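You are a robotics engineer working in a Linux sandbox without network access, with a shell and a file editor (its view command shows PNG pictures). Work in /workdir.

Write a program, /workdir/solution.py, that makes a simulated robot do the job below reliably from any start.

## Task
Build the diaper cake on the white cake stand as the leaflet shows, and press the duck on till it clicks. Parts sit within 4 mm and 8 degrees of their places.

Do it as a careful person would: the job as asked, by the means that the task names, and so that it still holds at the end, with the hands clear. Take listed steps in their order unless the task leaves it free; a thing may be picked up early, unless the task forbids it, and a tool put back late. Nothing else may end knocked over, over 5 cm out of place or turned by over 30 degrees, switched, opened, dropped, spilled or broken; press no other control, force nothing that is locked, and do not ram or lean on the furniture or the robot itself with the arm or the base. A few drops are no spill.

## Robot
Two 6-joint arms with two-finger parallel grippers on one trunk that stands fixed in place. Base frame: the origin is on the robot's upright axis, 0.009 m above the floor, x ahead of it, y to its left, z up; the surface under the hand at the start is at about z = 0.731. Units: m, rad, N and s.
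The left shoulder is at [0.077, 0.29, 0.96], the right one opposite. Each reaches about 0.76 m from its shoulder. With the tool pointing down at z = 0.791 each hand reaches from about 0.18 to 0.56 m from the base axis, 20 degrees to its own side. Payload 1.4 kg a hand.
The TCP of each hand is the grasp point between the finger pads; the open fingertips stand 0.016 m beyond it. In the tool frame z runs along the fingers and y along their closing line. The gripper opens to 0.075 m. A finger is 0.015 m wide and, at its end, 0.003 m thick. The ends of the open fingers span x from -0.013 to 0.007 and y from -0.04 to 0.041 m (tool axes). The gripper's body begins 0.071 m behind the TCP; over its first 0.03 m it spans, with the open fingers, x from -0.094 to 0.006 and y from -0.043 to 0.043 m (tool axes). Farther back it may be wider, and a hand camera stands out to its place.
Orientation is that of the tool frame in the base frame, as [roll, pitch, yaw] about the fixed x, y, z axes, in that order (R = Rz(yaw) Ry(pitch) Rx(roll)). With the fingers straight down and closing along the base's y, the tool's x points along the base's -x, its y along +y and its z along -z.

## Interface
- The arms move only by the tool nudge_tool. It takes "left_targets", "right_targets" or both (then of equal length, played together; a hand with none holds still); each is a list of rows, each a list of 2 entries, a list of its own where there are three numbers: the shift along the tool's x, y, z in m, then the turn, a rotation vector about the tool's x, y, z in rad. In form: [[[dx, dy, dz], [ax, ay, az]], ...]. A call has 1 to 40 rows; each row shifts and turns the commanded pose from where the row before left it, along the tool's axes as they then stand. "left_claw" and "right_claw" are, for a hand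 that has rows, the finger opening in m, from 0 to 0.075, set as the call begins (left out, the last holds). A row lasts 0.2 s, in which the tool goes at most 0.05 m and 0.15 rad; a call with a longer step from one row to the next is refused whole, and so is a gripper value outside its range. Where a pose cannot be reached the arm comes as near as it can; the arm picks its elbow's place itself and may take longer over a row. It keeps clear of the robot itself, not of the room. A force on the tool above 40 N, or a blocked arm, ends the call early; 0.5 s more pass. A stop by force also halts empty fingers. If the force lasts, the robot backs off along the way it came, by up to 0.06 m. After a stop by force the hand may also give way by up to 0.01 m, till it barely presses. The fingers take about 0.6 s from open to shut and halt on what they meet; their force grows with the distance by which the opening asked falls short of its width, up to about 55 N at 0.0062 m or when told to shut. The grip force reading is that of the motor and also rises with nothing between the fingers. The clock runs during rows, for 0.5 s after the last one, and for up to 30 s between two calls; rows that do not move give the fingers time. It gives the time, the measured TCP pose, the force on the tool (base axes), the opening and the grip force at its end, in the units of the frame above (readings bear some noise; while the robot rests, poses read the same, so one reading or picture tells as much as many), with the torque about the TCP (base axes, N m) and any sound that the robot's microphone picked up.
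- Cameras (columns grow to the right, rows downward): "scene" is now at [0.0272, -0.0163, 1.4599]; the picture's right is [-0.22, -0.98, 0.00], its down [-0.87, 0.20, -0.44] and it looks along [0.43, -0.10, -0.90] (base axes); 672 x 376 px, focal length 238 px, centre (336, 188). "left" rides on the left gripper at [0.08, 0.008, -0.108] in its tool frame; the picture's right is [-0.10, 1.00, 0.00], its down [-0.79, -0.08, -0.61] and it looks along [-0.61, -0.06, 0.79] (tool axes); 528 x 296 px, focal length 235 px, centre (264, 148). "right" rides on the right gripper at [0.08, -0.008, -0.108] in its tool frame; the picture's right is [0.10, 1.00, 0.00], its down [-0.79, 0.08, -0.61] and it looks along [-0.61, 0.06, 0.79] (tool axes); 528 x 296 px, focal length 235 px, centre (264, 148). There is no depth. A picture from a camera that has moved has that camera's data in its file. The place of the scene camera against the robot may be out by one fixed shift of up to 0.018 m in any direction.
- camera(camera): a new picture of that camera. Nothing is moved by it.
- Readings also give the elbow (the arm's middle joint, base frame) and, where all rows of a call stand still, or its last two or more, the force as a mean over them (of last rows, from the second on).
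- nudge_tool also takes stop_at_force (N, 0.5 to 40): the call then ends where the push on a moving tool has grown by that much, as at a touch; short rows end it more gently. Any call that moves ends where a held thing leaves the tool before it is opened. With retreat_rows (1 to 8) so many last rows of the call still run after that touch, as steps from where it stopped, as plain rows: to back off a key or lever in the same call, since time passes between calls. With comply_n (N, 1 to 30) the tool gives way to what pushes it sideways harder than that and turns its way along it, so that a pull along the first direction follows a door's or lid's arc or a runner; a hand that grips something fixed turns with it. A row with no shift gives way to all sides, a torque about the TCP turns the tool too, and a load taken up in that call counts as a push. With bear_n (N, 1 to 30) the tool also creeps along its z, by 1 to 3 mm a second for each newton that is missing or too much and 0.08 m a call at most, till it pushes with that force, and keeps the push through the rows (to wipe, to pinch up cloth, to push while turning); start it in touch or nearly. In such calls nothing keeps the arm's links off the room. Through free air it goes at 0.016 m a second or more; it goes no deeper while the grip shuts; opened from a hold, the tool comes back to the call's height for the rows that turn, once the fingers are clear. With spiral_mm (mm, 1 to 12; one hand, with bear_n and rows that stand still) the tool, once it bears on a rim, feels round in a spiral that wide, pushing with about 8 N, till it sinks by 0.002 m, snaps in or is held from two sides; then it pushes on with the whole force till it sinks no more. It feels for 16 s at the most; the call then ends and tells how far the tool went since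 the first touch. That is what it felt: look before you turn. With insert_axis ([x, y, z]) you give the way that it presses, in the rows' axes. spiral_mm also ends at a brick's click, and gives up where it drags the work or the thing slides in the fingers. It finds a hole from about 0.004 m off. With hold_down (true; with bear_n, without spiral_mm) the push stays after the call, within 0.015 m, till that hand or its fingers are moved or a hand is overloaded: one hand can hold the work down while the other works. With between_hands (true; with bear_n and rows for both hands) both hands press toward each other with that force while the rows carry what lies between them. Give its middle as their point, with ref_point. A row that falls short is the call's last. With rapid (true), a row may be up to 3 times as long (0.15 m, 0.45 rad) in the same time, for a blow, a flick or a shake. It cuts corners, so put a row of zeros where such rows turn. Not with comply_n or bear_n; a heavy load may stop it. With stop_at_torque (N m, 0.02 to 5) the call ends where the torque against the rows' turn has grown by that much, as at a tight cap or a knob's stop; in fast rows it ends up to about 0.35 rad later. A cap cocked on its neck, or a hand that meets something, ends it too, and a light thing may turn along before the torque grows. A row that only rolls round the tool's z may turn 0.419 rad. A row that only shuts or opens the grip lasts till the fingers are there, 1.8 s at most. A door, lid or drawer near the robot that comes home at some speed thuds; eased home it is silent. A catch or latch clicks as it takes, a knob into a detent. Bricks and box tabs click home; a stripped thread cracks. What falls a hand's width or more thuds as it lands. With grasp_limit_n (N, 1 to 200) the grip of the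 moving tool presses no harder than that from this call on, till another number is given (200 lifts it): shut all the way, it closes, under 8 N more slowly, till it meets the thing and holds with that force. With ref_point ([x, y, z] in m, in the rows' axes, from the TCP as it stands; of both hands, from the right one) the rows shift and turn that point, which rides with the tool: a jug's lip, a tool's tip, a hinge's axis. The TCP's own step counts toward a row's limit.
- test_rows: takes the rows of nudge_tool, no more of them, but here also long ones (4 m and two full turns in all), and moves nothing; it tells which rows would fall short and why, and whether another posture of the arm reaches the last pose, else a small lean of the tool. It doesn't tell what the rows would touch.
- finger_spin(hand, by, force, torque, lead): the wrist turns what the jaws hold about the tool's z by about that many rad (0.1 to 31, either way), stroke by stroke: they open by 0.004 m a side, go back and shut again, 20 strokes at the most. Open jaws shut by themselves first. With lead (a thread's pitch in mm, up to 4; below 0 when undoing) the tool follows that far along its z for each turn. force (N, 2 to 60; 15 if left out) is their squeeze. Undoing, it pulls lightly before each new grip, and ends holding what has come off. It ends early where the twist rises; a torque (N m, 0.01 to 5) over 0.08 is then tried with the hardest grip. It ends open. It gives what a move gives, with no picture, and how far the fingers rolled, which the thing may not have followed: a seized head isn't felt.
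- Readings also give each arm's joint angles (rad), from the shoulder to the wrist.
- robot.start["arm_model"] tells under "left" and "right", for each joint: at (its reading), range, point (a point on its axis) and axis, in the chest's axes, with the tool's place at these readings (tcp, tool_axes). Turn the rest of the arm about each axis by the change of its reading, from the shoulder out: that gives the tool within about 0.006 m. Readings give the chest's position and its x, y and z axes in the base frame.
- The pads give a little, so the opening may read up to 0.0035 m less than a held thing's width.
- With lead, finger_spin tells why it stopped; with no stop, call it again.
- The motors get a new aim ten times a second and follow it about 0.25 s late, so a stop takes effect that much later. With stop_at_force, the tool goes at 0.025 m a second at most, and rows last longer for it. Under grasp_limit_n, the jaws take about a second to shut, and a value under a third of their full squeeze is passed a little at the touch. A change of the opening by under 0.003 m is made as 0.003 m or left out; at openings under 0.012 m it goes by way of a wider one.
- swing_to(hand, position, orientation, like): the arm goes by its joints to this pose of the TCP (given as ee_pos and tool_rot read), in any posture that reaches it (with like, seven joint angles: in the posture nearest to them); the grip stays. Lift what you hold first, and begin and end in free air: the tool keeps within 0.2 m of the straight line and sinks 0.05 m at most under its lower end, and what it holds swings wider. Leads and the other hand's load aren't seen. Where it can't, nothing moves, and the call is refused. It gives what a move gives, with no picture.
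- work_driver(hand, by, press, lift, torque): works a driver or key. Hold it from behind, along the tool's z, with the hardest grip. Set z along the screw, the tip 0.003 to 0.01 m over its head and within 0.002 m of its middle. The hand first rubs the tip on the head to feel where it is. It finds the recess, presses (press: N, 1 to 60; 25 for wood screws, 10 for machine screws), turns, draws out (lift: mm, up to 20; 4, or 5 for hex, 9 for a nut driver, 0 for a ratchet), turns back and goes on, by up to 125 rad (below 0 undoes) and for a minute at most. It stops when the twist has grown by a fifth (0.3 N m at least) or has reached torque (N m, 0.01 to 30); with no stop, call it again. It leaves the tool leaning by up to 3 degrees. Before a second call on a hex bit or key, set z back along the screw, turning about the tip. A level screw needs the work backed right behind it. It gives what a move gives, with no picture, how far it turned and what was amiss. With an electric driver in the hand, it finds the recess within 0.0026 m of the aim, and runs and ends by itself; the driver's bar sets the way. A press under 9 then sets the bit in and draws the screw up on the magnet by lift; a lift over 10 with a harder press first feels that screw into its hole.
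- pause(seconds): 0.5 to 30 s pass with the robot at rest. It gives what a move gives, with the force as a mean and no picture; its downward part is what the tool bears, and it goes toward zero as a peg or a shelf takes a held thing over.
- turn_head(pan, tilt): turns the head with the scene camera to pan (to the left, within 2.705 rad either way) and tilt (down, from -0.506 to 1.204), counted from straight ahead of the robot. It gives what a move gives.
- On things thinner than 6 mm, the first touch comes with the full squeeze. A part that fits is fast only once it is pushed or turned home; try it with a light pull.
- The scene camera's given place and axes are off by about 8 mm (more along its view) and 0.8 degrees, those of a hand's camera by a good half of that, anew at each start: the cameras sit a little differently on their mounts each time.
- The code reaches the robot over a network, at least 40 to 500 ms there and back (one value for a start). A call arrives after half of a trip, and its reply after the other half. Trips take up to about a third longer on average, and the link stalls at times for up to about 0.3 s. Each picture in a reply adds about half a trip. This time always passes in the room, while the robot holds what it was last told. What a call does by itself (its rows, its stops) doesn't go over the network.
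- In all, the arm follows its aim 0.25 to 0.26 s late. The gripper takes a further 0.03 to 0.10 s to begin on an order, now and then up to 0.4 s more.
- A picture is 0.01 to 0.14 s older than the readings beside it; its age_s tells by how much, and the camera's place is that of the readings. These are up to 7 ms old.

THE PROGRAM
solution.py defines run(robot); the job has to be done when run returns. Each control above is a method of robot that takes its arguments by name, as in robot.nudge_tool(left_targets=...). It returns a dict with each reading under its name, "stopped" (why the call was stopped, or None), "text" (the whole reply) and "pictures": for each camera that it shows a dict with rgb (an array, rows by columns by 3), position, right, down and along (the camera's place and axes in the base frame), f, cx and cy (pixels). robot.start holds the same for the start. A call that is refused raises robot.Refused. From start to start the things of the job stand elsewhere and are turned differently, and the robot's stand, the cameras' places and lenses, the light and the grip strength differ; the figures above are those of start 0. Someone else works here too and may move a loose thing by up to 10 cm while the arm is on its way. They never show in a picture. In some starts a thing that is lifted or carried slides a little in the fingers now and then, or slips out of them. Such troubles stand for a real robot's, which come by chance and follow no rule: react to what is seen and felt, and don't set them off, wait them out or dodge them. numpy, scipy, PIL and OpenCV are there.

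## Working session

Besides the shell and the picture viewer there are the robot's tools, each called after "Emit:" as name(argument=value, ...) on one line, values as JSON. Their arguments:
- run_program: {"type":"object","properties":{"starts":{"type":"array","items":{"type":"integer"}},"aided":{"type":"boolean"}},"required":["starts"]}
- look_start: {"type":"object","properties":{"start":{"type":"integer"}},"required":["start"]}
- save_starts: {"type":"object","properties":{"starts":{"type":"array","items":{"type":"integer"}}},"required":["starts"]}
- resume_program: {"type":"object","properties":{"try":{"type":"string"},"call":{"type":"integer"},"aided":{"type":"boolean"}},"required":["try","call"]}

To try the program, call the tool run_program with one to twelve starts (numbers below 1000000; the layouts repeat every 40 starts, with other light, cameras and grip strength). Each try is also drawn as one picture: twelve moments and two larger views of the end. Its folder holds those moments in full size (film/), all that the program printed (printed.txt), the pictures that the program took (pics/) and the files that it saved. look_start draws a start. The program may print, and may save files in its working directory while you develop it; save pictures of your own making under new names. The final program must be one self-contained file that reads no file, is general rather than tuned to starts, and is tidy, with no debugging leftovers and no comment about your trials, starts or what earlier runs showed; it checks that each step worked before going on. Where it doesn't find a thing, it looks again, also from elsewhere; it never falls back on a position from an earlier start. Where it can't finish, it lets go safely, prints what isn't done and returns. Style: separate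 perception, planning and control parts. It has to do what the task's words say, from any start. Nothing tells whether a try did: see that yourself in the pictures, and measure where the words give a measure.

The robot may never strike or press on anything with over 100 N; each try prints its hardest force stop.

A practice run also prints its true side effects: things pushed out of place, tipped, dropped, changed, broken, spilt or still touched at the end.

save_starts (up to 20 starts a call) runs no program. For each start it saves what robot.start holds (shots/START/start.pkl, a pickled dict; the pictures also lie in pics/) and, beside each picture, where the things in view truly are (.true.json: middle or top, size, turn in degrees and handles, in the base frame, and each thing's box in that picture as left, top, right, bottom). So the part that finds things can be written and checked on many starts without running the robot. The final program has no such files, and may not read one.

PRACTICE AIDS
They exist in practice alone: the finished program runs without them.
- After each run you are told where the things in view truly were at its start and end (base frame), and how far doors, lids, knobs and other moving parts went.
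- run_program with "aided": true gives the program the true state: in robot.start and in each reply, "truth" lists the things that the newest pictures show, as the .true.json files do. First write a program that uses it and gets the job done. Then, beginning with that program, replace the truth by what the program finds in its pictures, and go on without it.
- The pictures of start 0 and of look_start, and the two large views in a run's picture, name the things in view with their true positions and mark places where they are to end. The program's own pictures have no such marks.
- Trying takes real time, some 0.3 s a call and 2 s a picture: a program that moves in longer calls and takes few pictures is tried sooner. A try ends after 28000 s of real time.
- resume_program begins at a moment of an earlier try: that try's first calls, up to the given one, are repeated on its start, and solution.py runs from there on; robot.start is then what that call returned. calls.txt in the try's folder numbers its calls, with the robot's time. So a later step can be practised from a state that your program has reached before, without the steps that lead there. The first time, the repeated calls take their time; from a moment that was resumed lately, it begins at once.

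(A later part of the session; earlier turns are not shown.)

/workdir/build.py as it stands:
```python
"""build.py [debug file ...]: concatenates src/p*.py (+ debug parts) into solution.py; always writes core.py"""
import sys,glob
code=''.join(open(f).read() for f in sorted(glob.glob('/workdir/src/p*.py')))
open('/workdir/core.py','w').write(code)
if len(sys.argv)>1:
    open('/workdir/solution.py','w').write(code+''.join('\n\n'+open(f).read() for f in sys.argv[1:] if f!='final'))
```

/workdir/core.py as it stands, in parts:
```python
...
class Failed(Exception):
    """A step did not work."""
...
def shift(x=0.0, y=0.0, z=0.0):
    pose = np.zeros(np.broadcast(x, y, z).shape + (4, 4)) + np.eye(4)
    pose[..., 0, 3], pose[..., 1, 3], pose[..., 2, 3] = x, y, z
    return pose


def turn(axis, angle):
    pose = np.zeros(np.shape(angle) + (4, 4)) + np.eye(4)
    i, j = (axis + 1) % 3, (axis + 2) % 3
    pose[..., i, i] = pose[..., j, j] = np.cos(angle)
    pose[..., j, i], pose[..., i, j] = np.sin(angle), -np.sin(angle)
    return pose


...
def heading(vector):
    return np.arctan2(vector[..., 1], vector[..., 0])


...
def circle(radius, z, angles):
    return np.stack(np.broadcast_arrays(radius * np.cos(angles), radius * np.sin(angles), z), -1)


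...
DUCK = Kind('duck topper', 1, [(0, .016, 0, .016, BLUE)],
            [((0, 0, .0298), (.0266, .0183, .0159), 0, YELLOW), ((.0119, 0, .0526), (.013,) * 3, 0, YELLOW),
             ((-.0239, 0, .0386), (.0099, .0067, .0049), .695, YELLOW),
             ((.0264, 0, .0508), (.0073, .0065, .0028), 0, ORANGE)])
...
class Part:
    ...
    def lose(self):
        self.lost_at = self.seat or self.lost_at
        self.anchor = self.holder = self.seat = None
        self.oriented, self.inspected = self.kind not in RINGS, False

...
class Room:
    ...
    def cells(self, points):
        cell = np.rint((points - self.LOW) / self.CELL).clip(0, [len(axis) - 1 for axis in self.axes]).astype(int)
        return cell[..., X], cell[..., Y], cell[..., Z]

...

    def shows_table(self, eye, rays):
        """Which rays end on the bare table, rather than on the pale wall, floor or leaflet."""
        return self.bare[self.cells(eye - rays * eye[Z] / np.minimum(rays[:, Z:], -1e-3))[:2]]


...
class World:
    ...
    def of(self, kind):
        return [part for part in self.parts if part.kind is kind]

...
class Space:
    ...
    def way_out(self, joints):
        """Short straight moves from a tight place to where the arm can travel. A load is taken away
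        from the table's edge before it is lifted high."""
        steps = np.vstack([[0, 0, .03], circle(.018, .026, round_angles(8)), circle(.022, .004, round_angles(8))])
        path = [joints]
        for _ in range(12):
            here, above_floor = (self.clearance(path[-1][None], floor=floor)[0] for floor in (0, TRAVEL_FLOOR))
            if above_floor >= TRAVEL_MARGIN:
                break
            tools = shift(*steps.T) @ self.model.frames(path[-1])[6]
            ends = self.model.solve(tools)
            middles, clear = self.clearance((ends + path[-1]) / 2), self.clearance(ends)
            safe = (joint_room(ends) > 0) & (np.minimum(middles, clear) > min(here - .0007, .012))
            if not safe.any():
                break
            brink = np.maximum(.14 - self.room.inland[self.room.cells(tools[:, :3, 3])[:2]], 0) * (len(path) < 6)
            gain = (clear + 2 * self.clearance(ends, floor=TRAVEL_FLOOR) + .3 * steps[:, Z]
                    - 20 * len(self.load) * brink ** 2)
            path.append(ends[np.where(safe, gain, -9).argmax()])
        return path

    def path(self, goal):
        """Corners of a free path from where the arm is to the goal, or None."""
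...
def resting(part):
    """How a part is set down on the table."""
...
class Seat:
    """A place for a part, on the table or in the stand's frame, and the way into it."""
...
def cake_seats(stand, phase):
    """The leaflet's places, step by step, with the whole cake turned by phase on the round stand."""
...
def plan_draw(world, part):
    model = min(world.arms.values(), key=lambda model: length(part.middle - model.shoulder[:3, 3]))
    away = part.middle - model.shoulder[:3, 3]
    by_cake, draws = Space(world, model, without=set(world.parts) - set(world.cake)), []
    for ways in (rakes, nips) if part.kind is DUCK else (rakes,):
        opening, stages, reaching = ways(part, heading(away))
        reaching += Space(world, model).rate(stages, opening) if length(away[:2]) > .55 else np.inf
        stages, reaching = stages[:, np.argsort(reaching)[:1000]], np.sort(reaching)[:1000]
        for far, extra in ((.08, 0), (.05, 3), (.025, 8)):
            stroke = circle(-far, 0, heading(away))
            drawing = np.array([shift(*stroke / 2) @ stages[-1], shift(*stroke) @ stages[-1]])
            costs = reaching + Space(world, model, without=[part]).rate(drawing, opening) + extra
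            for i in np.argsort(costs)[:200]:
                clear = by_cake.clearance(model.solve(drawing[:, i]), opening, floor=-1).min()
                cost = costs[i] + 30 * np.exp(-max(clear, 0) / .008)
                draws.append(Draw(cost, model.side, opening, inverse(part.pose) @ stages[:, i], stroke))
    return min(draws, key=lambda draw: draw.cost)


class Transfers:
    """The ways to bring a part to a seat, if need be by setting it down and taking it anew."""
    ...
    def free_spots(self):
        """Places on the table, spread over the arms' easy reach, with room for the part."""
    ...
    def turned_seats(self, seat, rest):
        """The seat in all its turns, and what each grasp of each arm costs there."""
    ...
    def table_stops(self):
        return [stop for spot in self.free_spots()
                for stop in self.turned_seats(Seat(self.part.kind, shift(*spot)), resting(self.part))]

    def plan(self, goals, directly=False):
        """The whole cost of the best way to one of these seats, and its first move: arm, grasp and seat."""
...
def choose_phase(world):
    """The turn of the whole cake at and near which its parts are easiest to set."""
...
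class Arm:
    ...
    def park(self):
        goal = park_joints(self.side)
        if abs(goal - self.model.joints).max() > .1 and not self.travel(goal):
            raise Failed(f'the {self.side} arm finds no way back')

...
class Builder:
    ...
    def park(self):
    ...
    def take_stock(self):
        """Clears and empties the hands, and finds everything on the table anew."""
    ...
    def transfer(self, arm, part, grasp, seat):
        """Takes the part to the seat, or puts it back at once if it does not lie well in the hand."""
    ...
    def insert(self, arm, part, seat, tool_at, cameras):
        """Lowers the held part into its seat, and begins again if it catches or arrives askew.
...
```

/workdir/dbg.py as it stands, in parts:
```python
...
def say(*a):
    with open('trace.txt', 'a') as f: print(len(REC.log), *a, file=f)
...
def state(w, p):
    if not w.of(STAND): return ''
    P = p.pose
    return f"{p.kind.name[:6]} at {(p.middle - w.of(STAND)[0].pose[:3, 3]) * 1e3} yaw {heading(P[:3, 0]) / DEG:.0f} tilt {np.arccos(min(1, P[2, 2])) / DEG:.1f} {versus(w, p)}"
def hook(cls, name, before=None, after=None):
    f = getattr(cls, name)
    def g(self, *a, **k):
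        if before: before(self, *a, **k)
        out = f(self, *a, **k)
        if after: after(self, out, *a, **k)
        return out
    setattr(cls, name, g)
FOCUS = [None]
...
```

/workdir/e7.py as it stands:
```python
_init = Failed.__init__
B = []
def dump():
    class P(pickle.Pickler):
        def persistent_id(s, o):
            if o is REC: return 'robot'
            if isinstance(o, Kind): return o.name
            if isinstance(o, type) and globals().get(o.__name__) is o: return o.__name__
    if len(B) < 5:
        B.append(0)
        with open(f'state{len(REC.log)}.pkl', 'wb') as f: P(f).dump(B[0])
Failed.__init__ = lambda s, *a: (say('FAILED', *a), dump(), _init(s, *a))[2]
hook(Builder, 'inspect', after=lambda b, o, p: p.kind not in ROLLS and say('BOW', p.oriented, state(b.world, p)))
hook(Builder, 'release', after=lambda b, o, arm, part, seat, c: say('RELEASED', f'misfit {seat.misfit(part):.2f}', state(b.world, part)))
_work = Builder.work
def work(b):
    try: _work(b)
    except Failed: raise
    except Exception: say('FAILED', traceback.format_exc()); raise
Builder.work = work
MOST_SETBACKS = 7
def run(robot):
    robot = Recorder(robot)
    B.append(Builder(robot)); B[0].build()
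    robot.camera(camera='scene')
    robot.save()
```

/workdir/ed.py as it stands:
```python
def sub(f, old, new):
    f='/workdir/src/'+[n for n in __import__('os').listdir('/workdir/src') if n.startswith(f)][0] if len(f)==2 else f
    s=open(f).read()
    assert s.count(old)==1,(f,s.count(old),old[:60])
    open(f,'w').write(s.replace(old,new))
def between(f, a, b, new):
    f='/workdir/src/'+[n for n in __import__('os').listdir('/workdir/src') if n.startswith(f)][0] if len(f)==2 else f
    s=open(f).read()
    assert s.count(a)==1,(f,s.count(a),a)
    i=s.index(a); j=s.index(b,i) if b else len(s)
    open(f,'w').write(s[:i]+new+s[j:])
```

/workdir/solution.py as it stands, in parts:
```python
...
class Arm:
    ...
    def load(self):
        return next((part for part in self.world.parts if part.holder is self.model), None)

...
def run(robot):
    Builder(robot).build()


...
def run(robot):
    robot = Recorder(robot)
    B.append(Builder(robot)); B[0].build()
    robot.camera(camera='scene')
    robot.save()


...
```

Emit:
run_program(starts=[141,181,221,261,30,35], aided=true)

```text
start 141: the program ran to its end; ended at 437 s after 174 calls; force stops 0; side effects: none; picture: runs/042_start141/film.png
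truly, at the start (base frame, m): cake stand middle [0.574, -0.078, 0.843], turned -74.0 degrees; ribbon band middle [0.571, 0.134, 0.761], turned 9.0 degrees; cake tier middle [0.767, -0.27, 0.76], turned 59.0 degrees; diaper roll middle [0.459, -0.273, 0.781], turned -146.0 degrees; diaper roll middle [0.372, -0.034, 0.781], turned 87.0 degrees; diaper roll middle [0.415, 0.203, 0.781], turned 122.0 degrees; diaper roll middle [0.375, 0.278, 0.781], turned -10.0 degrees; diaper roll middle [0.454, 0.075, 0.781], turned -28.0 degrees; diaper roll middle [0.595, 0.306, 0.781], turned -87.0 degrees; diaper roll middle [0.359, 0.117, 0.781], turned 119.0 degrees; terry roll middle [0.535, -0.247, 0.781], turned -54.0 degrees; terry roll middle [0.582, -0.454, 0.781], turned -83.0 degrees; terry roll middle [0.561, -0.331, 0.781], turned 56.0 degrees; terry roll middle [0.502, -0.428, 0.781], turned -175.0 degrees; duck topper middle [0.785, -0.423, 0.755], turned 155.0 degrees; wide purple spool middle [0.332, 0.55, 0.773], turned 12.0 degrees
truly, at the end (base frame, m): cake stand middle [0.574, -0.078, 0.843], turned -74.0 degrees; ribbon band middle [0.571, 0.134, 0.761], turned 9.0 degrees; cake tier middle [0.767, -0.27, 0.76], turned 59.0 degrees; diaper roll middle [0.459, -0.273, 0.781], turned -146.0 degrees; diaper roll middle [0.372, -0.034, 0.781], turned 87.0 degrees; diaper roll middle [0.415, 0.203, 0.781], turned 122.0 degrees; diaper roll middle [0.375, 0.278, 0.781], turned -10.0 degrees; diaper roll middle [0.454, 0.075, 0.781], turned -28.0 degrees; diaper roll middle [0.595, 0.306, 0.781], turned -87.0 degrees; diaper roll middle [0.359, 0.117, 0.781], turned 119.0 degrees; terry roll middle [0.535, -0.247, 0.781], turned -54.0 degrees; terry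 roll middle [0.582, -0.454, 0.781], turned -83.0 degrees; terry roll middle [0.561, -0.331, 0.781], turned 56.0 degrees; terry roll middle [0.502, -0.428, 0.781], turned -175.0 degrees; duck topper middle [0.575, -0.077, 0.971], turned 46.0 degrees; wide purple spool middle [0.332, 0.55, 0.773], turned 12.0 degrees
draw True [ 787.4 -429.7   17. ] [ 737.5 -418.4   17. ]
upright -0.2747494943919137
Setback: Can't get local object 'run.<locals>.choose'
Setback: Can't get local object 'run.<locals>.choose'
Setback: Can't get local object 'run.<locals>.choose'
Setback: Can't get local object 'run.<locals>.choose'
Not done: ribbon band: 1 of 1 not in place; diaper roll: 7 of 7 not in place; cake tier: 1 of 1 not in place; terry roll: 4 of 4 not in place

start 181: the program ran to its end; ended at 430 s after 196 calls; force stops 0; side effects: none; picture: runs/042_start181/film.png
truly, at the start (base frame, m): cake stand middle [0.574, -0.078, 0.84], turned -74.0 degrees; ribbon band middle [0.571, 0.134, 0.758], turned 9.0 degrees; cake tier middle [0.767, -0.27, 0.757], turned 59.0 degrees; diaper roll middle [0.459, -0.273, 0.778], turned -146.0 degrees; diaper roll middle [0.372, -0.034, 0.778], turned 87.0 degrees; diaper roll middle [0.415, 0.203, 0.778], turned 122.0 degrees; diaper roll middle [0.375, 0.278, 0.778], turned -10.0 degrees; diaper roll middle [0.454, 0.075, 0.778], turned -28.0 degrees; diaper roll middle [0.595, 0.306, 0.778], turned -87.0 degrees; diaper roll middle [0.359, 0.117, 0.778], turned 119.0 degrees; terry roll middle [0.535, -0.247, 0.778], turned -54.0 degrees; terry roll middle [0.582, -0.454, 0.778], turned -83.0 degrees; terry roll middle [0.561, -0.331, 0.778], turned 56.0 degrees; terry roll middle [0.502, -0.428,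 0.778], turned -175.0 degrees; duck topper middle [0.785, -0.423, 0.752], turned 155.0 degrees; wide purple spool middle [0.332, 0.55, 0.77], turned 12.0 degrees
truly, at the end (base frame, m): cake stand middle [0.574, -0.078, 0.84], turned -74.0 degrees; ribbon band middle [0.571, 0.134, 0.758], turned 9.0 degrees; cake tier middle [0.767, -0.27, 0.757], turned 59.0 degrees; diaper roll middle [0.459, -0.273, 0.778], turned -146.0 degrees; diaper roll middle [0.372, -0.034, 0.778], turned 87.0 degrees; diaper roll middle [0.415, 0.203, 0.778], turned 122.0 degrees; diaper roll middle [0.375, 0.278, 0.778], turned -10.0 degrees; diaper roll middle [0.454, 0.075, 0.778], turned -28.0 degrees; diaper roll middle [0.595, 0.306, 0.778], turned -87.0 degrees; diaper roll middle [0.359, 0.117, 0.778], turned 119.0 degrees; terry roll middle [0.535, -0.247, 0.778], turned -54.0 degrees; terry roll middle [0.582, -0.454, 0.778], turned -82.0 degrees; terry roll middle [0.561, -0.331, 0.778], turned 55.0 degrees; terry roll middle [0.502, -0.428, 0.778], turned -175.0 degrees; duck topper middle [0.575, -0.077, 0.967], turned 49.0 degrees; wide purple spool middle [0.332, 0.55, 0.77], turned 12.0 degrees
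draw True [ 784.9 -436.    17. ] [ 730.7 -423.5   17. ]
upright -0.2747494943919138
Setback: Can't get local object 'run.<locals>.choose'
Not done: ribbon band: 1 of 1 not in place; diaper roll: 7 of 7 not in place; cake tier: 1 of 1 not in place; terry roll: 4 of 4 not in place

start 221: the program ran to its end; ended at 329 s after 147 calls; force stops 0; side effects: none; picture: runs/042_start221/film.png
truly, at the start (base frame, m): cake stand middle [0.574, -0.078, 0.837], turned -74.0 degrees; ribbon band middle [0.571, 0.134, 0.755], turned 9.0 degrees; cake tier middle [0.767, -0.27, 0.754], turned 59.0 degrees; diaper roll middle [0.459, -0.273, 0.774], turned -146.0 degrees; diaper roll middle [0.372, -0.034, 0.774], turned 87.0 degrees; diaper roll middle [0.415, 0.203, 0.774], turned 122.0 degrees; diaper roll middle [0.375, 0.278, 0.774], turned -10.0 degrees; diaper roll middle [0.454, 0.075, 0.774], turned -28.0 degrees; diaper roll middle [0.595, 0.306, 0.774], turned -87.0 degrees; diaper roll middle [0.359, 0.117, 0.774], turned 119.0 degrees; terry roll middle [0.535, -0.247, 0.774], turned -54.0 degrees; terry roll middle [0.582, -0.454, 0.774], turned -83.0 degrees; terry roll middle [0.561, -0.331, 0.774], turned 56.0 degrees; terry roll middle [0.502, -0.428, 0.774], turned -175.0 degrees; duck topper middle [0.785, -0.423, 0.749], turned 155.0 degrees; wide purple spool middle [0.332, 0.55, 0.766], turned 12.0 degrees
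truly, at the end (base frame, m): cake stand middle [0.574, -0.078, 0.837], turned -74.0 degrees; ribbon band middle [0.571, 0.134, 0.755], turned 9.0 degrees; cake tier middle [0.767, -0.27, 0.754], turned 59.0 degrees; diaper roll middle [0.459, -0.273, 0.774], turned -146.0 degrees; diaper roll middle [0.372, -0.034, 0.774], turned 87.0 degrees; diaper roll middle [0.415, 0.203, 0.774], turned 122.0 degrees; diaper roll middle [0.375, 0.278, 0.774], turned -10.0 degrees; diaper roll middle [0.454, 0.075, 0.774], turned -28.0 degrees; diaper roll middle [0.595, 0.306, 0.774], turned -87.0 degrees; diaper roll middle [0.359, 0.117, 0.774], turned 119.0 degrees; terry roll middle [0.535, -0.247, 0.774], turned -54.0 degrees; terry roll middle [0.582, -0.454, 0.775], turned -83.0 degrees; terry roll middle [0.561, -0.331, 0.774], turned 56.0 degrees; terry roll middle [0.502, -0.428, 0.774], turned -175.0 degrees; duck topper middle [0.575, -0.077, 0.964], turned 45.0 degrees; wide purple spool middle [0.332, 0.55, 0.766], turned 12.0 degrees
draw True [ 782.6 -428.2   17. ] [ 734.3 -415.5   17. ]
upright -0.2747494943919138
Not done: ribbon band: 1 of 1 not in place; diaper roll: 7 of 7 not in place; cake tier: 1 of 1 not in place; terry roll: 4 of 4 not in place

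start 261: the program ran to its end; ended at 554 s after 296 calls; force stops 0; side effects: none; picture: runs/042_start261/film.png
truly, at the start (base frame, m): cake stand middle [0.574, -0.078, 0.84], turned -74.0 degrees; ribbon band middle [0.571, 0.134, 0.758], turned 9.0 degrees; cake tier middle [0.767, -0.27, 0.757], turned 59.0 degrees; diaper roll middle [0.459, -0.273, 0.777], turned -146.0 degrees; diaper roll middle [0.372, -0.034, 0.777], turned 87.0 degrees; diaper roll middle [0.415, 0.203, 0.777], turned 122.0 degrees; diaper roll middle [0.375, 0.278, 0.777], turned -10.0 degrees; diaper roll middle [0.454, 0.075, 0.777], turned -28.0 degrees; diaper roll middle [0.595, 0.306, 0.777], turned -87.0 degrees; diaper roll middle [0.359, 0.117, 0.777], turned 119.0 degrees; terry roll middle [0.535, -0.247, 0.777], turned -54.0 degrees; terry roll middle [0.582, -0.454, 0.777], turned -83.0 degrees; terry roll middle [0.561, -0.331, 0.777], turned 56.0 degrees; terry roll middle [0.502, -0.428, 0.777], turned -175.0 degrees; duck topper middle [0.785, -0.423, 0.751], turned 155.0 degrees; wide purple spool middle [0.332, 0.55, 0.769], turned 12.0 degrees
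truly, at the end (base frame, m): cake stand middle [0.572, -0.077, 0.84], turned -74.0 degrees; ribbon band middle [0.571, 0.134, 0.758], turned 9.0 degrees; cake tier middle [0.767, -0.27, 0.757], turned 59.0 degrees; diaper roll middle [0.456, -0.301, 0.777], turned -139.0 degrees; diaper roll middle [0.372, -0.034, 0.777], turned 87.0 degrees; diaper roll middle [0.415, 0.203, 0.777], turned 122.0 degrees; diaper roll middle [0.375, 0.278, 0.777], turned -10.0 degrees; diaper roll middle [0.454, 0.075, 0.777], turned -28.0 degrees; diaper roll middle [0.595, 0.306, 0.777], turned -87.0 degrees; diaper roll middle [0.359, 0.117, 0.777], turned 119.0 degrees; terry roll middle [0.535, -0.247, 0.777], turned -54.0 degrees; terry roll middle [0.582, -0.454, 0.777], turned -83.0 degrees; terry roll middle [0.561, -0.331, 0.777], turned 56.0 degrees; terry roll middle [0.502, -0.428, 0.777], turned -175.0 degrees; duck topper middle [0.572, -0.077, 0.967], turned 47.0 degrees; wide purple spool middle [0.332, 0.55, 0.769], turned 12.0 degrees
draw True [ 781.1 -437.1   17. ] [ 729.5 -425.9   17. ]
upright -0.2747494943919138
Setback: Can't get local object 'run.<locals>.choose'
Setback: Can't get local object 'run.<locals>.choose'
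Not done: ribbon band: 1 of 1 not in place; diaper roll: 7 of 7 not in place; cake tier: 1 of 1 not in place; terry roll: 4 of 4 not in place

start 30: the program ran to its end; ended at 282 s after 127 calls; force stops 0; side effects: none; picture: runs/042_start30/film.png
truly, at the start (base frame, m): cake stand middle [0.564, -0.139, 0.841], turned -87.0 degrees; ribbon band middle [0.576, 0.109, 0.759], turned -97.0 degrees; cake tier middle [0.336, -0.461, 0.758], turned -17.0 degrees; diaper roll middle [0.369, -0.078, 0.778], turned 122.0 degrees; diaper roll middle [0.412, 0.014, 0.778], turned 58.0 degrees; diaper roll middle [0.467, 0.339, 0.778], turned 140.0 degrees; diaper roll middle [0.446, 0.112, 0.778], turned -5.0 degrees; diaper roll middle [0.593, 0.257, 0.778], turned 92.0 degrees; diaper roll middle [0.402, 0.209, 0.778], turned 134.0 degrees; diaper roll middle [0.475, 0.24, 0.778], turned 158.0 degrees; terry roll middle [0.596, -0.442, 0.778], turned -84.0 degrees; terry roll middle [0.468, -0.322, 0.778], turned -43.0 degrees; terry roll middle [0.382, -0.283, 0.778], turned 142.0 degrees; terry roll middle [0.34, -0.186, 0.778], turned 97.0 degrees; duck topper middle [0.671, -0.344, 0.753], turned -130.0 degrees; wide purple spool middle [0.477, 0.513, 0.77], turned -3.0 degrees
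truly, at the end (base frame, m): cake stand middle [0.564, -0.139, 0.841], turned -87.0 degrees; ribbon band middle [0.576, 0.109, 0.759], turned -97.0 degrees; cake tier middle [0.336, -0.461, 0.758], turned -17.0 degrees; diaper roll middle [0.369, -0.078, 0.778], turned 122.0 degrees; diaper roll middle [0.412, 0.014, 0.778], turned 58.0 degrees; diaper roll middle [0.467, 0.339, 0.778], turned 140.0 degrees; diaper roll middle [0.446, 0.112, 0.778], turned -5.0 degrees; diaper roll middle [0.593, 0.257, 0.778], turned 92.0 degrees; diaper roll middle [0.402, 0.209, 0.778], turned 134.0 degrees; diaper roll middle [0.475, 0.24, 0.778], turned 158.0 degrees; terry roll middle [0.596, -0.442, 0.778], turned -84.0 degrees; terry roll middle [0.468, -0.322, 0.779], turned -43.0 degrees; terry roll middle [0.382, -0.283, 0.778], turned 142.0 degrees; terry roll middle [0.34, -0.186, 0.778], turned 97.0 degrees; duck topper middle [0.565, -0.138, 0.968], turned 41.0 degrees; wide purple spool middle [0.477, 0.513, 0.77], turned -3.0 degrees
draw True [ 669.9 -343.2   17. ] [ 642.3 -343.5   17. ]
upright -0.2747494943919138
Not done: ribbon band: 1 of 1 not in place; diaper roll: 7 of 7 not in place; cake tier: 1 of 1 not in place; terry roll: 4 of 4 not in place

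start 35: the program ran to its end; ended at 265 s after 113 calls; force stops 0; side effects: none; picture: runs/042_start35/film.png
truly, at the start (base frame, m): cake stand middle [0.488, -0.065, 0.845], turned -93.0 degrees; ribbon band middle [0.525, 0.175, 0.763], turned -93.0 degrees; cake tier middle [0.425, -0.284, 0.762], turned -176.0 degrees; diaper roll middle [0.378, 0.169, 0.782], turned -72.0 degrees; diaper roll middle [0.374, 0.255, 0.782], turned -135.0 degrees; diaper roll middle [0.599, 0.385, 0.782], turned 122.0 degrees; diaper roll middle [0.282, 0.121, 0.782], turned -104.0 degrees; diaper roll middle [0.375, 0.329, 0.782], turned -17.0 degrees; diaper roll middle [0.513, 0.398, 0.782], turned -113.0 degrees; diaper roll middle [0.484, 0.326, 0.782], turned -175.0 degrees; terry roll middle [0.311, 0.034, 0.782], turned 171.0 degrees; terry roll middle [0.303, -0.046, 0.782], turned 55.0 degrees; terry roll middle [0.453, -0.472, 0.782], turned -157.0 degrees; terry roll middle [0.378, -0.392, 0.782], turned 74.0 degrees; duck topper middle [0.667, -0.257, 0.756], turned -149.0 degrees; wide purple spool middle [0.389, 0.627, 0.774], turned -2.0 degrees
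truly, at the end (base frame, m): cake stand middle [0.488, -0.065, 0.845], turned -93.0 degrees; ribbon band middle [0.525, 0.175, 0.763], turned -93.0 degrees; cake tier middle [0.425, -0.284, 0.762], turned -176.0 degrees; diaper roll middle [0.378, 0.169, 0.782], turned -72.0 degrees; diaper roll middle [0.374, 0.255, 0.782], turned -135.0 degrees; diaper roll middle [0.599, 0.385, 0.782], turned 122.0 degrees; diaper roll middle [0.282, 0.121, 0.782], turned -104.0 degrees; diaper roll middle [0.375, 0.329, 0.782], turned -17.0 degrees; diaper roll middle [0.513, 0.398, 0.782], turned -113.0 degrees; diaper roll middle [0.484, 0.326, 0.782], turned -175.0 degrees; terry roll middle [0.311, 0.034, 0.782], turned 171.0 degrees; terry roll middle [0.303, -0.046, 0.782], turned 55.0 degrees; terry roll middle [0.453, -0.472, 0.782], turned -157.0 degrees; terry roll middle [0.378, -0.392, 0.782], turned 74.0 degrees; duck topper middle [0.488, -0.064, 0.972], turned 68.0 degrees; wide purple spool middle [0.389, 0.627, 0.774], turned -2.0 degrees
draw True [ 667.3 -253.9   17. ] [ 590.2 -262.3   17. ]
upright -0.2747494943919138
Not done: ribbon band: 1 of 1 not in place; diaper roll: 7 of 7 not in place; cake tier: 1 of 1 not in place; terry roll: 4 of 4 not in place
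```

```bash
cd /workdir && for n in 141 181 261; do echo == $n; grep -E "FAILED|PICK|PLACE|DRAW|grip|!!" runs/042_start$n/trace.txt | cut -c1-150; done
```

```text
== 141
27 DRAW duck topper [ 787.4 -429.7   17. ] (np.float64(-11.394912428392878), 'right', 0.042)
40   grip (0, 6) 0.0312 6.3
42   grip (0.042,) 0.0422 0.2
47 DRAWN True [ 737.5 -418.4   17. ]
51 PICK right duck topper [ 737. -418.   17.] pitch 48 q [-0.2  1.3  0.8  0.2 -0.  -0.1] t=218 cpu=54
54 FAILED the duck topper is no longer where it was
54 FAILED Traceback (most recent call last):
    Failed.__init__ = lambda s, *a: (say('FAILED', *a), dump(), _init(s, *a))[2]
58 PICK right duck topper [ 738. -418.   17.] pitch 48 q [-0.2  1.3  0.8  0.2 -0.1 -0.1] t=230 cpu=56
73 FAILED the fingers did not get round the duck topper
73 FAILED Traceback (most recent call last):
    Failed.__init__ = lambda s, *a: (say('FAILED', *a), dump(), _init(s, *a))[2]
75 PICK right duck topper [ 739. -418.   17.] pitch 48 q [-0.2  1.3  0.8  0.2 -0.  -0.1] t=250 cpu=58
91   grip (0, 20) 0.0711 17.3
92   grip (0, 6) 0.0714 6.6
94 PLACE table [ 430. -219.   26.] yaw 180
101   grip (np.float64(0.088),) 0.075 0.0
104 PICK right duck topper [ 429. -186.   17.] pitch 26 q [ 0.5  1.   1.4  1.   0.4 -1. ] t=286 cpu=59
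116   grip (0, 20) 0.052 19.7
117   grip (0, 6) 0.0524 6.9
119 PLACE cake [  0.    0.  200.2] yaw 47
124   grip (0, 20) 0.0521 18.7
138   grip (np.float64(0.09),) 0.075 0.1
142 FAILED the right arm finds no way back
142 FAILED Traceback (most recent call last):
    Failed.__init__ = lambda s, *a: (say('FAILED', *a), dump(), _init(s, *a))[2]
142 FAILED the right arm finds no way back
142 FAILED Traceback (most recent call last):
    Failed.__init__ = lambda s, *a: (say('FAILED', *a), dump(), _init(s, *a))[2]
142 FAILED the right arm finds no way back
154   grip (0,) 0.0 36.1
169    !! {'heard': 'snap'}
== 181
23 DRAW duck topper [ 784.9 -436.    17. ] (np.float64(-11.446954801310303), 'right', 0.042)
38   grip (0, 6) 0.0309 10.0
40   grip (0.042,) 0.042 0.0
45 DRAWN True [ 730.7 -423.5   17. ]
49 PICK right duck topper [ 731. -423.   17.] pitch 48 q [-0.2  1.3  0.8  0.2 -0.  -0.1] t=187 cpu=52
65    !! {'stopped': 'stopped in row 1 (right hand): the held thing left the tool; the commanded pose is now the measured one', 'stopped in row 1 (rig
65 FAILED the right arm did not get there: stopped in row 1 (right hand): the held thing left the tool; the commanded pose is now the measured one
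65 FAILED Traceback (most recent call last):
    arm.grip(0, grip.force)
  File "solution.py", line 1954, in grip
    Failed.__init__ = lambda s, *a: (say('FAILED', *a), dump(), _init(s, *a))[2]
67 DRAW duck topper [ 756.8 -427.3   17. ] (np.float64(-10.050118912040814), 'right', 0.042)
82   grip (0, 6) 0.0315 8.9
84   grip (0.042,) 0.0424 0.0
89 DRAWN True [ 702.4 -426.7   17. ]
89 PICK right duck topper [ 702. -427.   17.] pitch 42 q [-0.2  1.3  0.8  0.3 -0.1 -0.2] t=247 cpu=61
109   grip (0, 20) 0.0662 16.2
110   grip (0, 6) 0.0666 7.3
112 PLACE table [ 430. -219.   26.] yaw 180
118   grip (np.float64(0.082),) 0.075 0.0
121 PICK right duck topper [ 429. -186.   17.] pitch 26 q [ 0.6  1.   1.4  1.   0.4 -1. ] t=279 cpu=62
135   grip (0, 20) 0.0517 17.6
136   grip (0, 6) 0.0521 6.3
138 PLACE cake [  0.    0.  200.2] yaw 46
143   grip (0, 20) 0.0512 18.0
159   grip (np.float64(0.09),) 0.075 0.0
172   grip (0,) 0.0 36.0
191    !! {'heard': 'snap'}
== 261
23 DRAW duck topper [ 781.1 -437.1   17. ] (np.float64(-11.642423717905825), 'right', 0.042)
38   grip (0, 6) 0.0315 6.2
40   grip (0.042,) 0.0414 0.0
45 DRAWN True [ 729.5 -425.9   17. ]
49 PICK right duck topper [ 730. -426.   17.] pitch 48 q [-0.2  1.3  0.8  0.2 -0.1 -0.1] t=192 cpu=51
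52 FAILED the duck topper is no longer where it was
52 FAILED Traceback (most recent call last):
    Failed.__init__ = lambda s, *a: (say('FAILED', *a), dump(), _init(s, *a))[2]
56 PICK right duck topper [ 729. -426.   17.] pitch 48 q [-0.2  1.3  0.8  0.2 -0.1 -0.1] t=205 cpu=54
69   grip (0, 20) 0.0706 17.2
70   grip (0, 6) 0.0709 6.2
72 PLACE table [ 430. -219.   26.] yaw 180
79   grip (np.float64(0.08600000000000001),) 0.075 0.1
82 PICK right duck topper [ 430. -187.   17.] pitch 26 q [ 0.6  1.   1.3  1.1  0.4 -1. ] t=233 cpu=55
92   grip (0, 20) 0.0522 19.5
93   grip (0, 6) 0.0525 6.2
95 PLACE cake [  0.    0.  200.2] yaw 47
96    !! {'stopped': 'stopped in row 9 (right hand): the held thing left the tool; the commanded pose is now the measured one', 'heard': 'thud', 'stop
96 FAILED the duck topper has slipped out of the fingers
96 FAILED Traceback (most recent call last):
    Failed.__init__ = lambda s, *a: (say('FAILED', *a), dump(), _init(s, *a))[2]
100 PICK right duck topper [ 459. -252.   17.] pitch 5 q [ 0.3  0.8  1.7  0.7  0.  -2. ] t=257 cpu=58
109   grip (0, 20) 0.0514 17.7
110   grip (0, 6) 0.0517 6.3
112 PLACE table [ 435.1 -105.5   26. ] yaw 120
119   grip (np.float64(0.07200000000000001),) 0.0714 0.0
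122 PICK right duck topper [ 405. -123.   17.] pitch 46 q [ 0.5  0.5  2.5 -0.7  0.   0.1] t=282 cpu=60
134   grip (0, 20) 0.0525 20.0
135   grip (0, 6) 0.0526 5.2
137 PLACE cake [  0.    0.  200.2] yaw -3
142   grip (0, 20) 0.0525 20.0
164   grip (np.float64(0.09),) 0.0746 0.0
173 PICK left duck topper [575. -87. 233.] pitch 100 q [-0.4  1.3  0.9 -1.1  1.2 -0.5] t=340 cpu=61
186   grip (0, 20) 0.0515 19.4
187   grip (0, 6) 0.0518 6.8
189 PLACE cake [  0.    0.  200.2] yaw 47
193   grip (0, 20) 0.0514 18.8
217   grip (np.float64(0.09),) 0.075 0.0
227 PICK left duck topper [572. -86. 233.] pitch 100 q [-0.5  0.9  1.7 -1.1  0.3 -0.1] t=408 cpu=63
238   grip (0, 20) 0.0525 19.6
239   grip (0, 6) 0.0526 6.2
241 PLACE cake [  0.    0.  200.2] yaw 47
245   grip (0, 20) 0.0525 18.9
263   grip (np.float64(0.09),) 0.075 0.1
276   grip (0,) 0.0 39.5
291    !! {'heard': 'snap'}
```

```bash
cd /workdir && python - <<'E'
import pickle
log=pickle.load(open('runs/042_start261/log.pkl','rb'))[0]
n,kw,o=log[95]
print(o['stopped'],o['right_ee_pos'])
open('solution.py','w').write(f'''def run(robot):
    o = robot.nudge_tool(right_targets=[[[0,0,0],[0,0,0]]], right_claw=0, grasp_limit_n=20)
    print(o['right_grip_force'])
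    o = robot.nudge_tool(**{kw!r})
    print(o['right_ee_pos'], o['right_finger_gap'], o['stopped'], o.get('heard'))
''')
E
```

```text
stopped in row 9 (right hand): the held thing left the tool; the commanded pose is now the measured one [0.4572, -0.1644, 0.9112]
```

Emit:
resume_program(try="042_start261", call=95)

```text
start 261: the program ran to its end; ended at 209 s after 2 calls; force stops 0; side effects: none; picture: runs/043_start261/film.png
truly, at the start (base frame, m): cake stand middle [0.574, -0.078, 0.84], turned -74.0 degrees; ribbon band middle [0.571, 0.134, 0.758], turned 9.0 degrees; cake tier middle [0.767, -0.27, 0.757], turned 59.0 degrees; diaper roll middle [0.459, -0.273, 0.777], turned -146.0 degrees; diaper roll middle [0.372, -0.034, 0.777], turned 87.0 degrees; diaper roll middle [0.415, 0.203, 0.777], turned 122.0 degrees; diaper roll middle [0.375, 0.278, 0.777], turned -10.0 degrees; diaper roll middle [0.454, 0.075, 0.777], turned -28.0 degrees; diaper roll middle [0.595, 0.306, 0.777], turned -87.0 degrees; diaper roll middle [0.359, 0.117, 0.777], turned 119.0 degrees; terry roll middle [0.535, -0.247, 0.777], turned -54.0 degrees; terry roll middle [0.582, -0.454, 0.777], turned -83.0 degrees; terry roll middle [0.561, -0.331, 0.777], turned 56.0 degrees; terry roll middle [0.502, -0.428, 0.777], turned -175.0 degrees; duck topper middle [0.785, -0.423, 0.751], turned 155.0 degrees; wide purple spool middle [0.332, 0.55, 0.769], turned 12.0 degrees
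truly, at the end (base frame, m): cake stand middle [0.574, -0.078, 0.84], turned -74.0 degrees; ribbon band middle [0.571, 0.134, 0.758], turned 9.0 degrees; cake tier middle [0.767, -0.27, 0.757], turned 59.0 degrees; diaper roll middle [0.46, -0.275, 0.777], turned -148.0 degrees; diaper roll middle [0.372, -0.034, 0.777], turned 87.0 degrees; diaper roll middle [0.415, 0.203, 0.777], turned 122.0 degrees; diaper roll middle [0.375, 0.278, 0.777], turned -10.0 degrees; diaper roll middle [0.454, 0.075, 0.777], turned -28.0 degrees; diaper roll middle [0.595, 0.306, 0.777], turned -87.0 degrees; diaper roll middle [0.359, 0.117, 0.777], turned 119.0 degrees; terry roll middle [0.535, -0.247, 0.777], turned -54.0 degrees; duck topper middle [0.408, -0.239, 0.751], turned -88.0 degrees; wide purple spool middle [0.332, 0.55, 0.769], turned 12.0 degrees; wide pink spool middle [0.319, 0.617, 0.769], turned 12.0 degrees; wide teal spool middle [0.305, 0.683, 0.769], turned 12.0 degrees; spool rest middle [0.312, 0.65, 0.742], turned -78.0 degrees
19.2
[0.4533, -0.1675, 0.9078] 0.0214 stopped in row 8 (right hand): the held thing left the tool; the commanded pose is now the measured one thud
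```

```bash
cd /workdir && python - <<'E'
import sys; sys.path.insert(0,'/workdir')
from ed import *
sub('p3', "            stroke = circle(-far, 0, heading(away))\n", "            stroke = circle(-far * (1.6 if opening else 1), 0, heading(away))\n")
sub('p3', '''        return [stop for spot in self.free_spots()
                for stop in self.turned_seats(Seat(self.part.kind, shift(*spot)), resting(self.part))]
''', '''        return [(seat, costs + 30 * self.world.room.brink(np.r_[spot, 0], .2)) for spot in self.free_spots()
                for seat, costs in self.turned_seats(Seat(self.part.kind, shift(*spot)), resting(self.part))]
''')
sub('p3', "np.maximum(.14 - self.room.inland[self.room.cells(tools[:, :3, 3])[:2]], 0) * (len(path) < 6)", "self.room.brink(tools[:, :3, 3], .14) * (len(path) < 6)")
sub('p2', '''    def shows_table(self, eye, rays):''', '''    def brink(self, points, margin):
        """How much nearer the points are to the table's edge than this margin."""
        return np.maximum(margin - self.inland[self.cells(points)[:2]], 0)

    def shows_table(self, eye, rays):''')
E
cat > e10.py <<'E'
hook(Builder, 'draw_nearer', before=lambda b, p: (FOCUS.__setitem__(0, p), say('DRAW', p.kind.name, p.middle * 1e3, plan_draw(b.world, p)[:3])), after=lambda b, o, p: say('DRAWN', o, p.anchor is not None and p.middle * 1e3))
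def choose(b):
    w = b.world; w.stand.anchor = shift(*w.stand.anchor[:3, 3])
    b.seats = {DUCK: cake_seats(w.stand, choose_phase(w))[DUCK]}
Builder.choose_seats = choose
_press = Builder.press_duck
def press(b):
    Builder.press_duck = _press; w = b.world; d = w.of(DUCK)[0]; rng = np.random.default_rng()
    spots = Transfers(w, d).free_spots()
    for _ in range(20):
        cost, side, grasp, target = Transfers(w, d).plan([Seat(DUCK, shift(*spots[rng.integers(len(spots))]) @ turn(Z, rng.uniform(0, 6.28)))], True)
        if np.isfinite(cost): b.transfer(b.arms[side], d, grasp, target); break
    b.park(); d.lose(); d.lost_at = None; d.placings = 0; b.take_stock(); print('upright', d.anchor is not None and state(w, d))
    raise Failed('test')
Builder.press_duck = press
E
python build.py dbg.py e7.py e10.py
```

```text
(no output)
```

Emit:
run_program(starts=[230,200,212,181,233], aided=true)

```text
start 230: the program ran to its end; ended at 464 s after 224 calls; force stops 0; side effects: none; picture: runs/044_start230/film.png
truly, at the start (base frame, m): cake stand middle [0.424, 0.02, 0.853], turned -87.0 degrees; ribbon band middle [0.436, 0.268, 0.77], turned -97.0 degrees; cake tier middle [0.196, -0.303, 0.769], turned -17.0 degrees; diaper roll middle [0.228, 0.081, 0.79], turned 123.0 degrees; diaper roll middle [0.271, 0.173, 0.79], turned 58.0 degrees; diaper roll middle [0.326, 0.498, 0.79], turned 140.0 degrees; diaper roll middle [0.305, 0.271, 0.79], turned -5.0 degrees; diaper roll middle [0.453, 0.415, 0.79], turned 92.0 degrees; diaper roll middle [0.261, 0.368, 0.79], turned 134.0 degrees; diaper roll middle [0.334, 0.399, 0.79], turned 158.0 degrees; terry roll middle [0.455, -0.283, 0.79], turned -84.0 degrees; terry roll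 middle [0.328, -0.163, 0.79], turned -43.0 degrees; terry roll middle [0.241, -0.124, 0.79], turned 142.0 degrees; terry roll middle [0.199, -0.027, 0.79], turned 97.0 degrees; duck topper middle [0.53, -0.186, 0.764], turned -130.0 degrees; diaper cake leaflet middle [0.705, 0.274, 0.88], turned -104.0 degrees
truly, at the end (base frame, m): cake stand middle [0.424, 0.02, 0.853], turned -87.0 degrees; ribbon band middle [0.436, 0.268, 0.77], turned -97.0 degrees; cake tier middle [0.196, -0.303, 0.769], turned -17.0 degrees; diaper roll middle [0.259, 0.447, 0.79], turned -144.0 degrees; diaper roll middle [0.271, 0.173, 0.79], turned 58.0 degrees; diaper roll middle [0.326, 0.498, 0.79], turned 140.0 degrees; diaper roll middle [0.305, 0.271, 0.79], turned -5.0 degrees; diaper roll middle [0.453, 0.415, 0.79], turned 92.0 degrees; diaper roll middle [0.261, 0.368, 0.79], turned 134.0 degrees; diaper roll middle [0.334, 0.399, 0.79], turned 158.0 degrees; terry roll middle [0.455, -0.283, 0.79], turned -84.0 degrees; terry roll middle [0.328, -0.163, 0.79], turned -43.0 degrees; terry roll middle [0.241, -0.124, 0.79], turned 142.0 degrees; terry roll middle [0.199, -0.027, 0.79], turned 97.0 degrees; duck topper middle [0.424, 0.021, 0.98], turned 65.0 degrees; wide purple spool middle [0.336, 0.672, 0.782], turned -3.0 degrees
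upright duck t at [-142.9  -70.4   32.8] yaw 80 tilt 0.0 est-true [ 0.1 -0.4  0.8] true yaw 81.0 tilt 0
Setback: test
Setback: the duck topper is no longer where it was
Not done: ribbon band: 1 of 1 not in place; diaper roll: 7 of 7 not in place; cake tier: 1 of 1 not in place; terry roll: 4 of 4 not in place

start 200: the program ran to its end; ended at 398 s after 190 calls; force stops 0; side effects: none; picture: runs/044_start200/film.png
truly, at the start (base frame, m): cake stand middle [0.416, -0.068, 0.848], turned -81.0 degrees; ribbon band middle [0.392, 0.151, 0.766], turned -72.0 degrees; cake tier middle [0.602, -0.319, 0.765], turned -108.0 degrees; diaper roll middle [0.563, 0.052, 0.786], turned 46.0 degrees; diaper roll middle [0.219, -0.057, 0.786], turned 58.0 degrees; diaper roll middle [0.251, 0.181, 0.786], turned 180.0 degrees; diaper roll middle [0.223, 0.286, 0.786], turned 176.0 degrees; diaper roll middle [0.22, 0.025, 0.786], turned -163.0 degrees; diaper roll middle [0.466, 0.333, 0.786], turned -98.0 degrees; diaper roll middle [0.332, 0.39, 0.786], turned -73.0 degrees; terry roll middle [0.379, -0.459, 0.786], turned -146.0 degrees; terry roll middle [0.424, -0.327, 0.786], turned 55.0 degrees; terry roll middle [0.388, -0.564, 0.786], turned -34.0 degrees; terry roll middle [0.287, -0.418, 0.786], turned 24.0 degrees; duck topper middle [0.296, -0.32, 0.76], turned -27.0 degrees
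truly, at the end (base frame, m): cake stand middle [0.416, -0.068, 0.848], turned -81.0 degrees; ribbon band middle [0.392, 0.151, 0.766], turned -72.0 degrees; cake tier middle [0.602, -0.319, 0.765], turned -108.0 degrees; diaper roll middle [0.563, 0.052, 0.786], turned 46.0 degrees; diaper roll middle [0.219, -0.057, 0.786], turned 58.0 degrees; diaper roll middle [0.251, 0.181, 0.786], turned 180.0 degrees; diaper roll middle [0.223, 0.286, 0.786], turned 176.0 degrees; diaper roll middle [0.22, 0.025, 0.786], turned -163.0 degrees; diaper roll middle [0.466, 0.333, 0.786], turned -98.0 degrees; diaper roll middle [0.332, 0.39, 0.786], turned -73.0 degrees; terry roll middle [0.379, -0.459, 0.786], turned -146.0 degrees; terry roll middle [0.424, -0.327, 0.786], turned 55.0 degrees; terry roll middle [0.388, -0.564, 0.786], turned -34.0 degrees; terry roll middle [0.287, -0.418, 0.786], turned 24.0 degrees; duck topper middle [0.416, -0.067, 0.976], turned 92.0 degrees; wide purple spool middle [0.241, 0.563, 0.778], turned 6.0 degrees
upright duck t at [ 93.1 318.8  32.8] yaw -98 tilt 0.0 est-true [-0.9  1.8 -0.2] true yaw -98.0 tilt 0
Setback: test
Not done: ribbon band: 1 of 1 not in place; diaper roll: 7 of 7 not in place; cake tier: 1 of 1 not in place; terry roll: 4 of 4 not in place

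start 212: the program ran to its end; ended at 340 s after 161 calls; force stops 0; side effects: none; picture: runs/044_start212/film.png
truly, at the start (base frame, m): cake stand middle [0.439, -0.117, 0.84], turned -103.0 degrees; ribbon band middle [0.562, 0.15, 0.758], turned -119.0 degrees; cake tier middle [0.518, -0.363, 0.757], turned -82.0 degrees; diaper roll middle [0.249, -0.258, 0.777], turned 38.0 degrees; diaper roll middle [0.506, 0.408, 0.777], turned 62.0 degrees; diaper roll middle [0.382, 0.042, 0.777], turned 176.0 degrees; diaper roll middle [0.373, 0.162, 0.777], turned 14.0 degrees; diaper roll middle [0.307, 0.098, 0.777], turned -175.0 degrees; diaper roll middle [0.69, 0.282, 0.777], turned -19.0 degrees; diaper roll middle [0.534, 0.309, 0.777], turned 156.0 degrees; terry roll middle [0.637, -0.02, 0.777], turned 173.0 degrees; terry roll middle [0.602, -0.081, 0.777], turned -77.0 degrees; terry roll middle [0.358, -0.302, 0.777], turned -153.0 degrees; terry roll middle [0.266, -0.427, 0.777], turned 5.0 degrees; duck topper middle [0.409, -0.508, 0.751], turned 16.0 degrees; wide purple spool middle [0.499, 0.569, 0.769], turned -13.0 degrees
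truly, at the end (base frame, m): cake stand middle [0.439, -0.117, 0.84], turned -103.0 degrees; ribbon band middle [0.562, 0.15, 0.758], turned -119.0 degrees; cake tier middle [0.518, -0.363, 0.757], turned -82.0 degrees; diaper roll middle [0.249, -0.258, 0.777], turned 38.0 degrees; diaper roll middle [0.506, 0.408, 0.777], turned 62.0 degrees; diaper roll middle [0.382, 0.042, 0.777], turned 176.0 degrees; diaper roll middle [0.373, 0.162, 0.777], turned 14.0 degrees; diaper roll middle [0.307, 0.098, 0.777], turned -175.0 degrees; diaper roll middle [0.69, 0.282, 0.777], turned -19.0 degrees; diaper roll middle [0.534, 0.309, 0.777], turned 156.0 degrees; terry roll middle [0.637, -0.02, 0.777], turned 173.0 degrees; terry roll middle [0.602, -0.081, 0.777], turned -77.0 degrees; terry roll middle [0.358, -0.302, 0.777], turned -153.0 degrees; terry roll middle [0.266, -0.427, 0.777], turned 5.0 degrees; duck topper middle [0.44, -0.116, 0.967], turned 73.0 degrees; wide purple spool middle [0.499, 0.569, 0.769], turned -13.0 degrees
upright duck t at [ -54.6 -351.2   32.8] yaw -99 tilt 0.0 est-true [ 2.4 -0.2 -0.2] true yaw -99.0 tilt 0
Setback: test
Not done: ribbon band: 1 of 1 not in place; diaper roll: 7 of 7 not in place; cake tier: 1 of 1 not in place; terry roll: 4 of 4 not in place

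start 181: the program ran to its end; ended at 466 s after 226 calls; force stops 0; side effects: none; picture: runs/044_start181/film.png
truly, at the start (base frame, m): cake stand middle [0.574, -0.078, 0.84], turned -74.0 degrees; ribbon band middle [0.571, 0.134, 0.758], turned 9.0 degrees; cake tier middle [0.767, -0.27, 0.757], turned 59.0 degrees; diaper roll middle [0.459, -0.273, 0.778], turned -146.0 degrees; diaper roll middle [0.372, -0.034, 0.778], turned 87.0 degrees; diaper roll middle [0.415, 0.203, 0.778], turned 122.0 degrees; diaper roll middle [0.375, 0.278, 0.778], turned -10.0 degrees; diaper roll middle [0.454, 0.075, 0.778], turned -28.0 degrees; diaper roll middle [0.595, 0.306, 0.778], turned -87.0 degrees; diaper roll middle [0.359, 0.117, 0.778], turned 119.0 degrees; terry roll middle [0.535, -0.247, 0.778], turned -54.0 degrees; terry roll middle [0.582, -0.454, 0.778], turned -83.0 degrees; terry roll middle [0.561, -0.331, 0.778], turned 56.0 degrees; terry roll middle [0.502, -0.428, 0.778], turned -175.0 degrees; duck topper middle [0.785, -0.423, 0.752], turned 155.0 degrees; wide purple spool middle [0.332, 0.55, 0.77], turned 12.0 degrees
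truly, at the end (base frame, m): cake stand middle [0.508, -0.062, 0.84], turned -74.0 degrees; ribbon band middle [0.571, 0.134, 0.758], turned 9.0 degrees; cake tier middle [0.767, -0.27, 0.757], turned 59.0 degrees; diaper roll middle [0.459, -0.273, 0.778], turned -146.0 degrees; diaper roll middle [0.372, -0.034, 0.778], turned 87.0 degrees; diaper roll middle [0.415, 0.203, 0.778], turned 122.0 degrees; diaper roll middle [0.375, 0.278, 0.778], turned -10.0 degrees; diaper roll middle [0.454, 0.075, 0.778], turned -28.0 degrees; diaper roll middle [0.595, 0.306, 0.778], turned -87.0 degrees; diaper roll middle [0.359, 0.117, 0.778], turned 119.0 degrees; terry roll middle [0.535, -0.247, 0.778], turned -54.0 degrees; terry roll middle [0.582, -0.454, 0.778], turned -83.0 degrees; terry roll middle [0.561, -0.331, 0.778], turned 56.0 degrees; terry roll middle [0.502, -0.428, 0.778], turned -175.0 degrees; duck topper middle [0.508, -0.062, 0.967], turned 47.0 degrees; wide purple spool middle [0.332, 0.55, 0.77], turned 12.0 degrees
Setback: the duck topper is no longer where it was
upright duck t at [ -67.9 -452.5   32.8] yaw 3 tilt 0.0 est-true [-9.9  0.5 -0.2] true yaw 6.0 tilt 0
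Setback: test
Not done: ribbon band: 1 of 1 not in place; diaper roll: 7 of 7 not in place; cake tier: 1 of 1 not in place; terry roll: 4 of 4 not in place

start 233: the program ran to its end; ended at 180 s after 86 calls; force stops 0; side effects: none; picture: runs/044_start233/film.png
truly, at the start (base frame, m): cake stand middle [0.434, -0.039, 0.843], turned -94.0 degrees; ribbon band middle [0.513, 0.178, 0.761], turned -73.0 degrees; cake tier middle [0.614, -0.201, 0.76], turned 0.0 degrees; diaper roll middle [0.337, 0.405, 0.78], turned -146.0 degrees; diaper roll middle [0.367, 0.114, 0.78], turned -160.0 degrees; diaper roll middle [0.273, -0.174, 0.78], turned -24.0 degrees; diaper roll middle [0.268, -0.007, 0.78], turned -114.0 degrees; diaper roll middle [0.3, 0.208, 0.78], turned -179.0 degrees; diaper roll middle [0.334, 0.302, 0.78], turned 12.0 degrees; diaper roll middle [0.427, 0.345, 0.78], turned 5.0 degrees; terry roll middle [0.25, -0.344, 0.78], turned 172.0 degrees; terry roll middle [0.292, -0.27, 0.78], turned 180.0 degrees; terry roll middle [0.577, -0.379, 0.78], turned 171.0 degrees; terry roll middle [0.447, -0.225, 0.78], turned 37.0 degrees; duck topper middle [0.372, -0.477, 0.754], turned 62.0 degrees
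truly, at the end (base frame, m): cake stand middle [0.434, -0.039, 0.843], turned -94.0 degrees; ribbon band middle [0.513, 0.178, 0.761], turned -73.0 degrees; cake tier middle [0.614, -0.201, 0.76], turned 0.0 degrees; diaper roll middle [0.337, 0.405, 0.78], turned -146.0 degrees; diaper roll middle [0.367, 0.114, 0.78], turned -160.0 degrees; diaper roll middle [0.273, -0.174, 0.78], turned -24.0 degrees; diaper roll middle [0.268, -0.007, 0.78], turned -114.0 degrees; diaper roll middle [0.3, 0.208, 0.78], turned -179.0 degrees; diaper roll middle [0.334, 0.302, 0.78], turned 12.0 degrees; diaper roll middle [0.427, 0.345, 0.78], turned 5.0 degrees; terry roll middle [0.25, -0.344, 0.78], turned 172.0 degrees; terry roll middle [0.292, -0.27, 0.78], turned 180.0 degrees; terry roll middle [0.577, -0.379, 0.78], turned 171.0 degrees; terry roll middle [0.447, -0.225, 0.78], turned 37.0 degrees; duck topper middle [0.434, -0.038, 0.97], turned 77.0 degrees; wide purple spool middle [0.349, 0.588, 0.772], turned -1.0 degrees
Setback: the right arm did not get there: out of reach
Not done: ribbon band: 1 of 1 not in place; diaper roll: 7 of 7 not in place; cake tier: 1 of 1 not in place; terry roll: 4 of 4 not in place
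```

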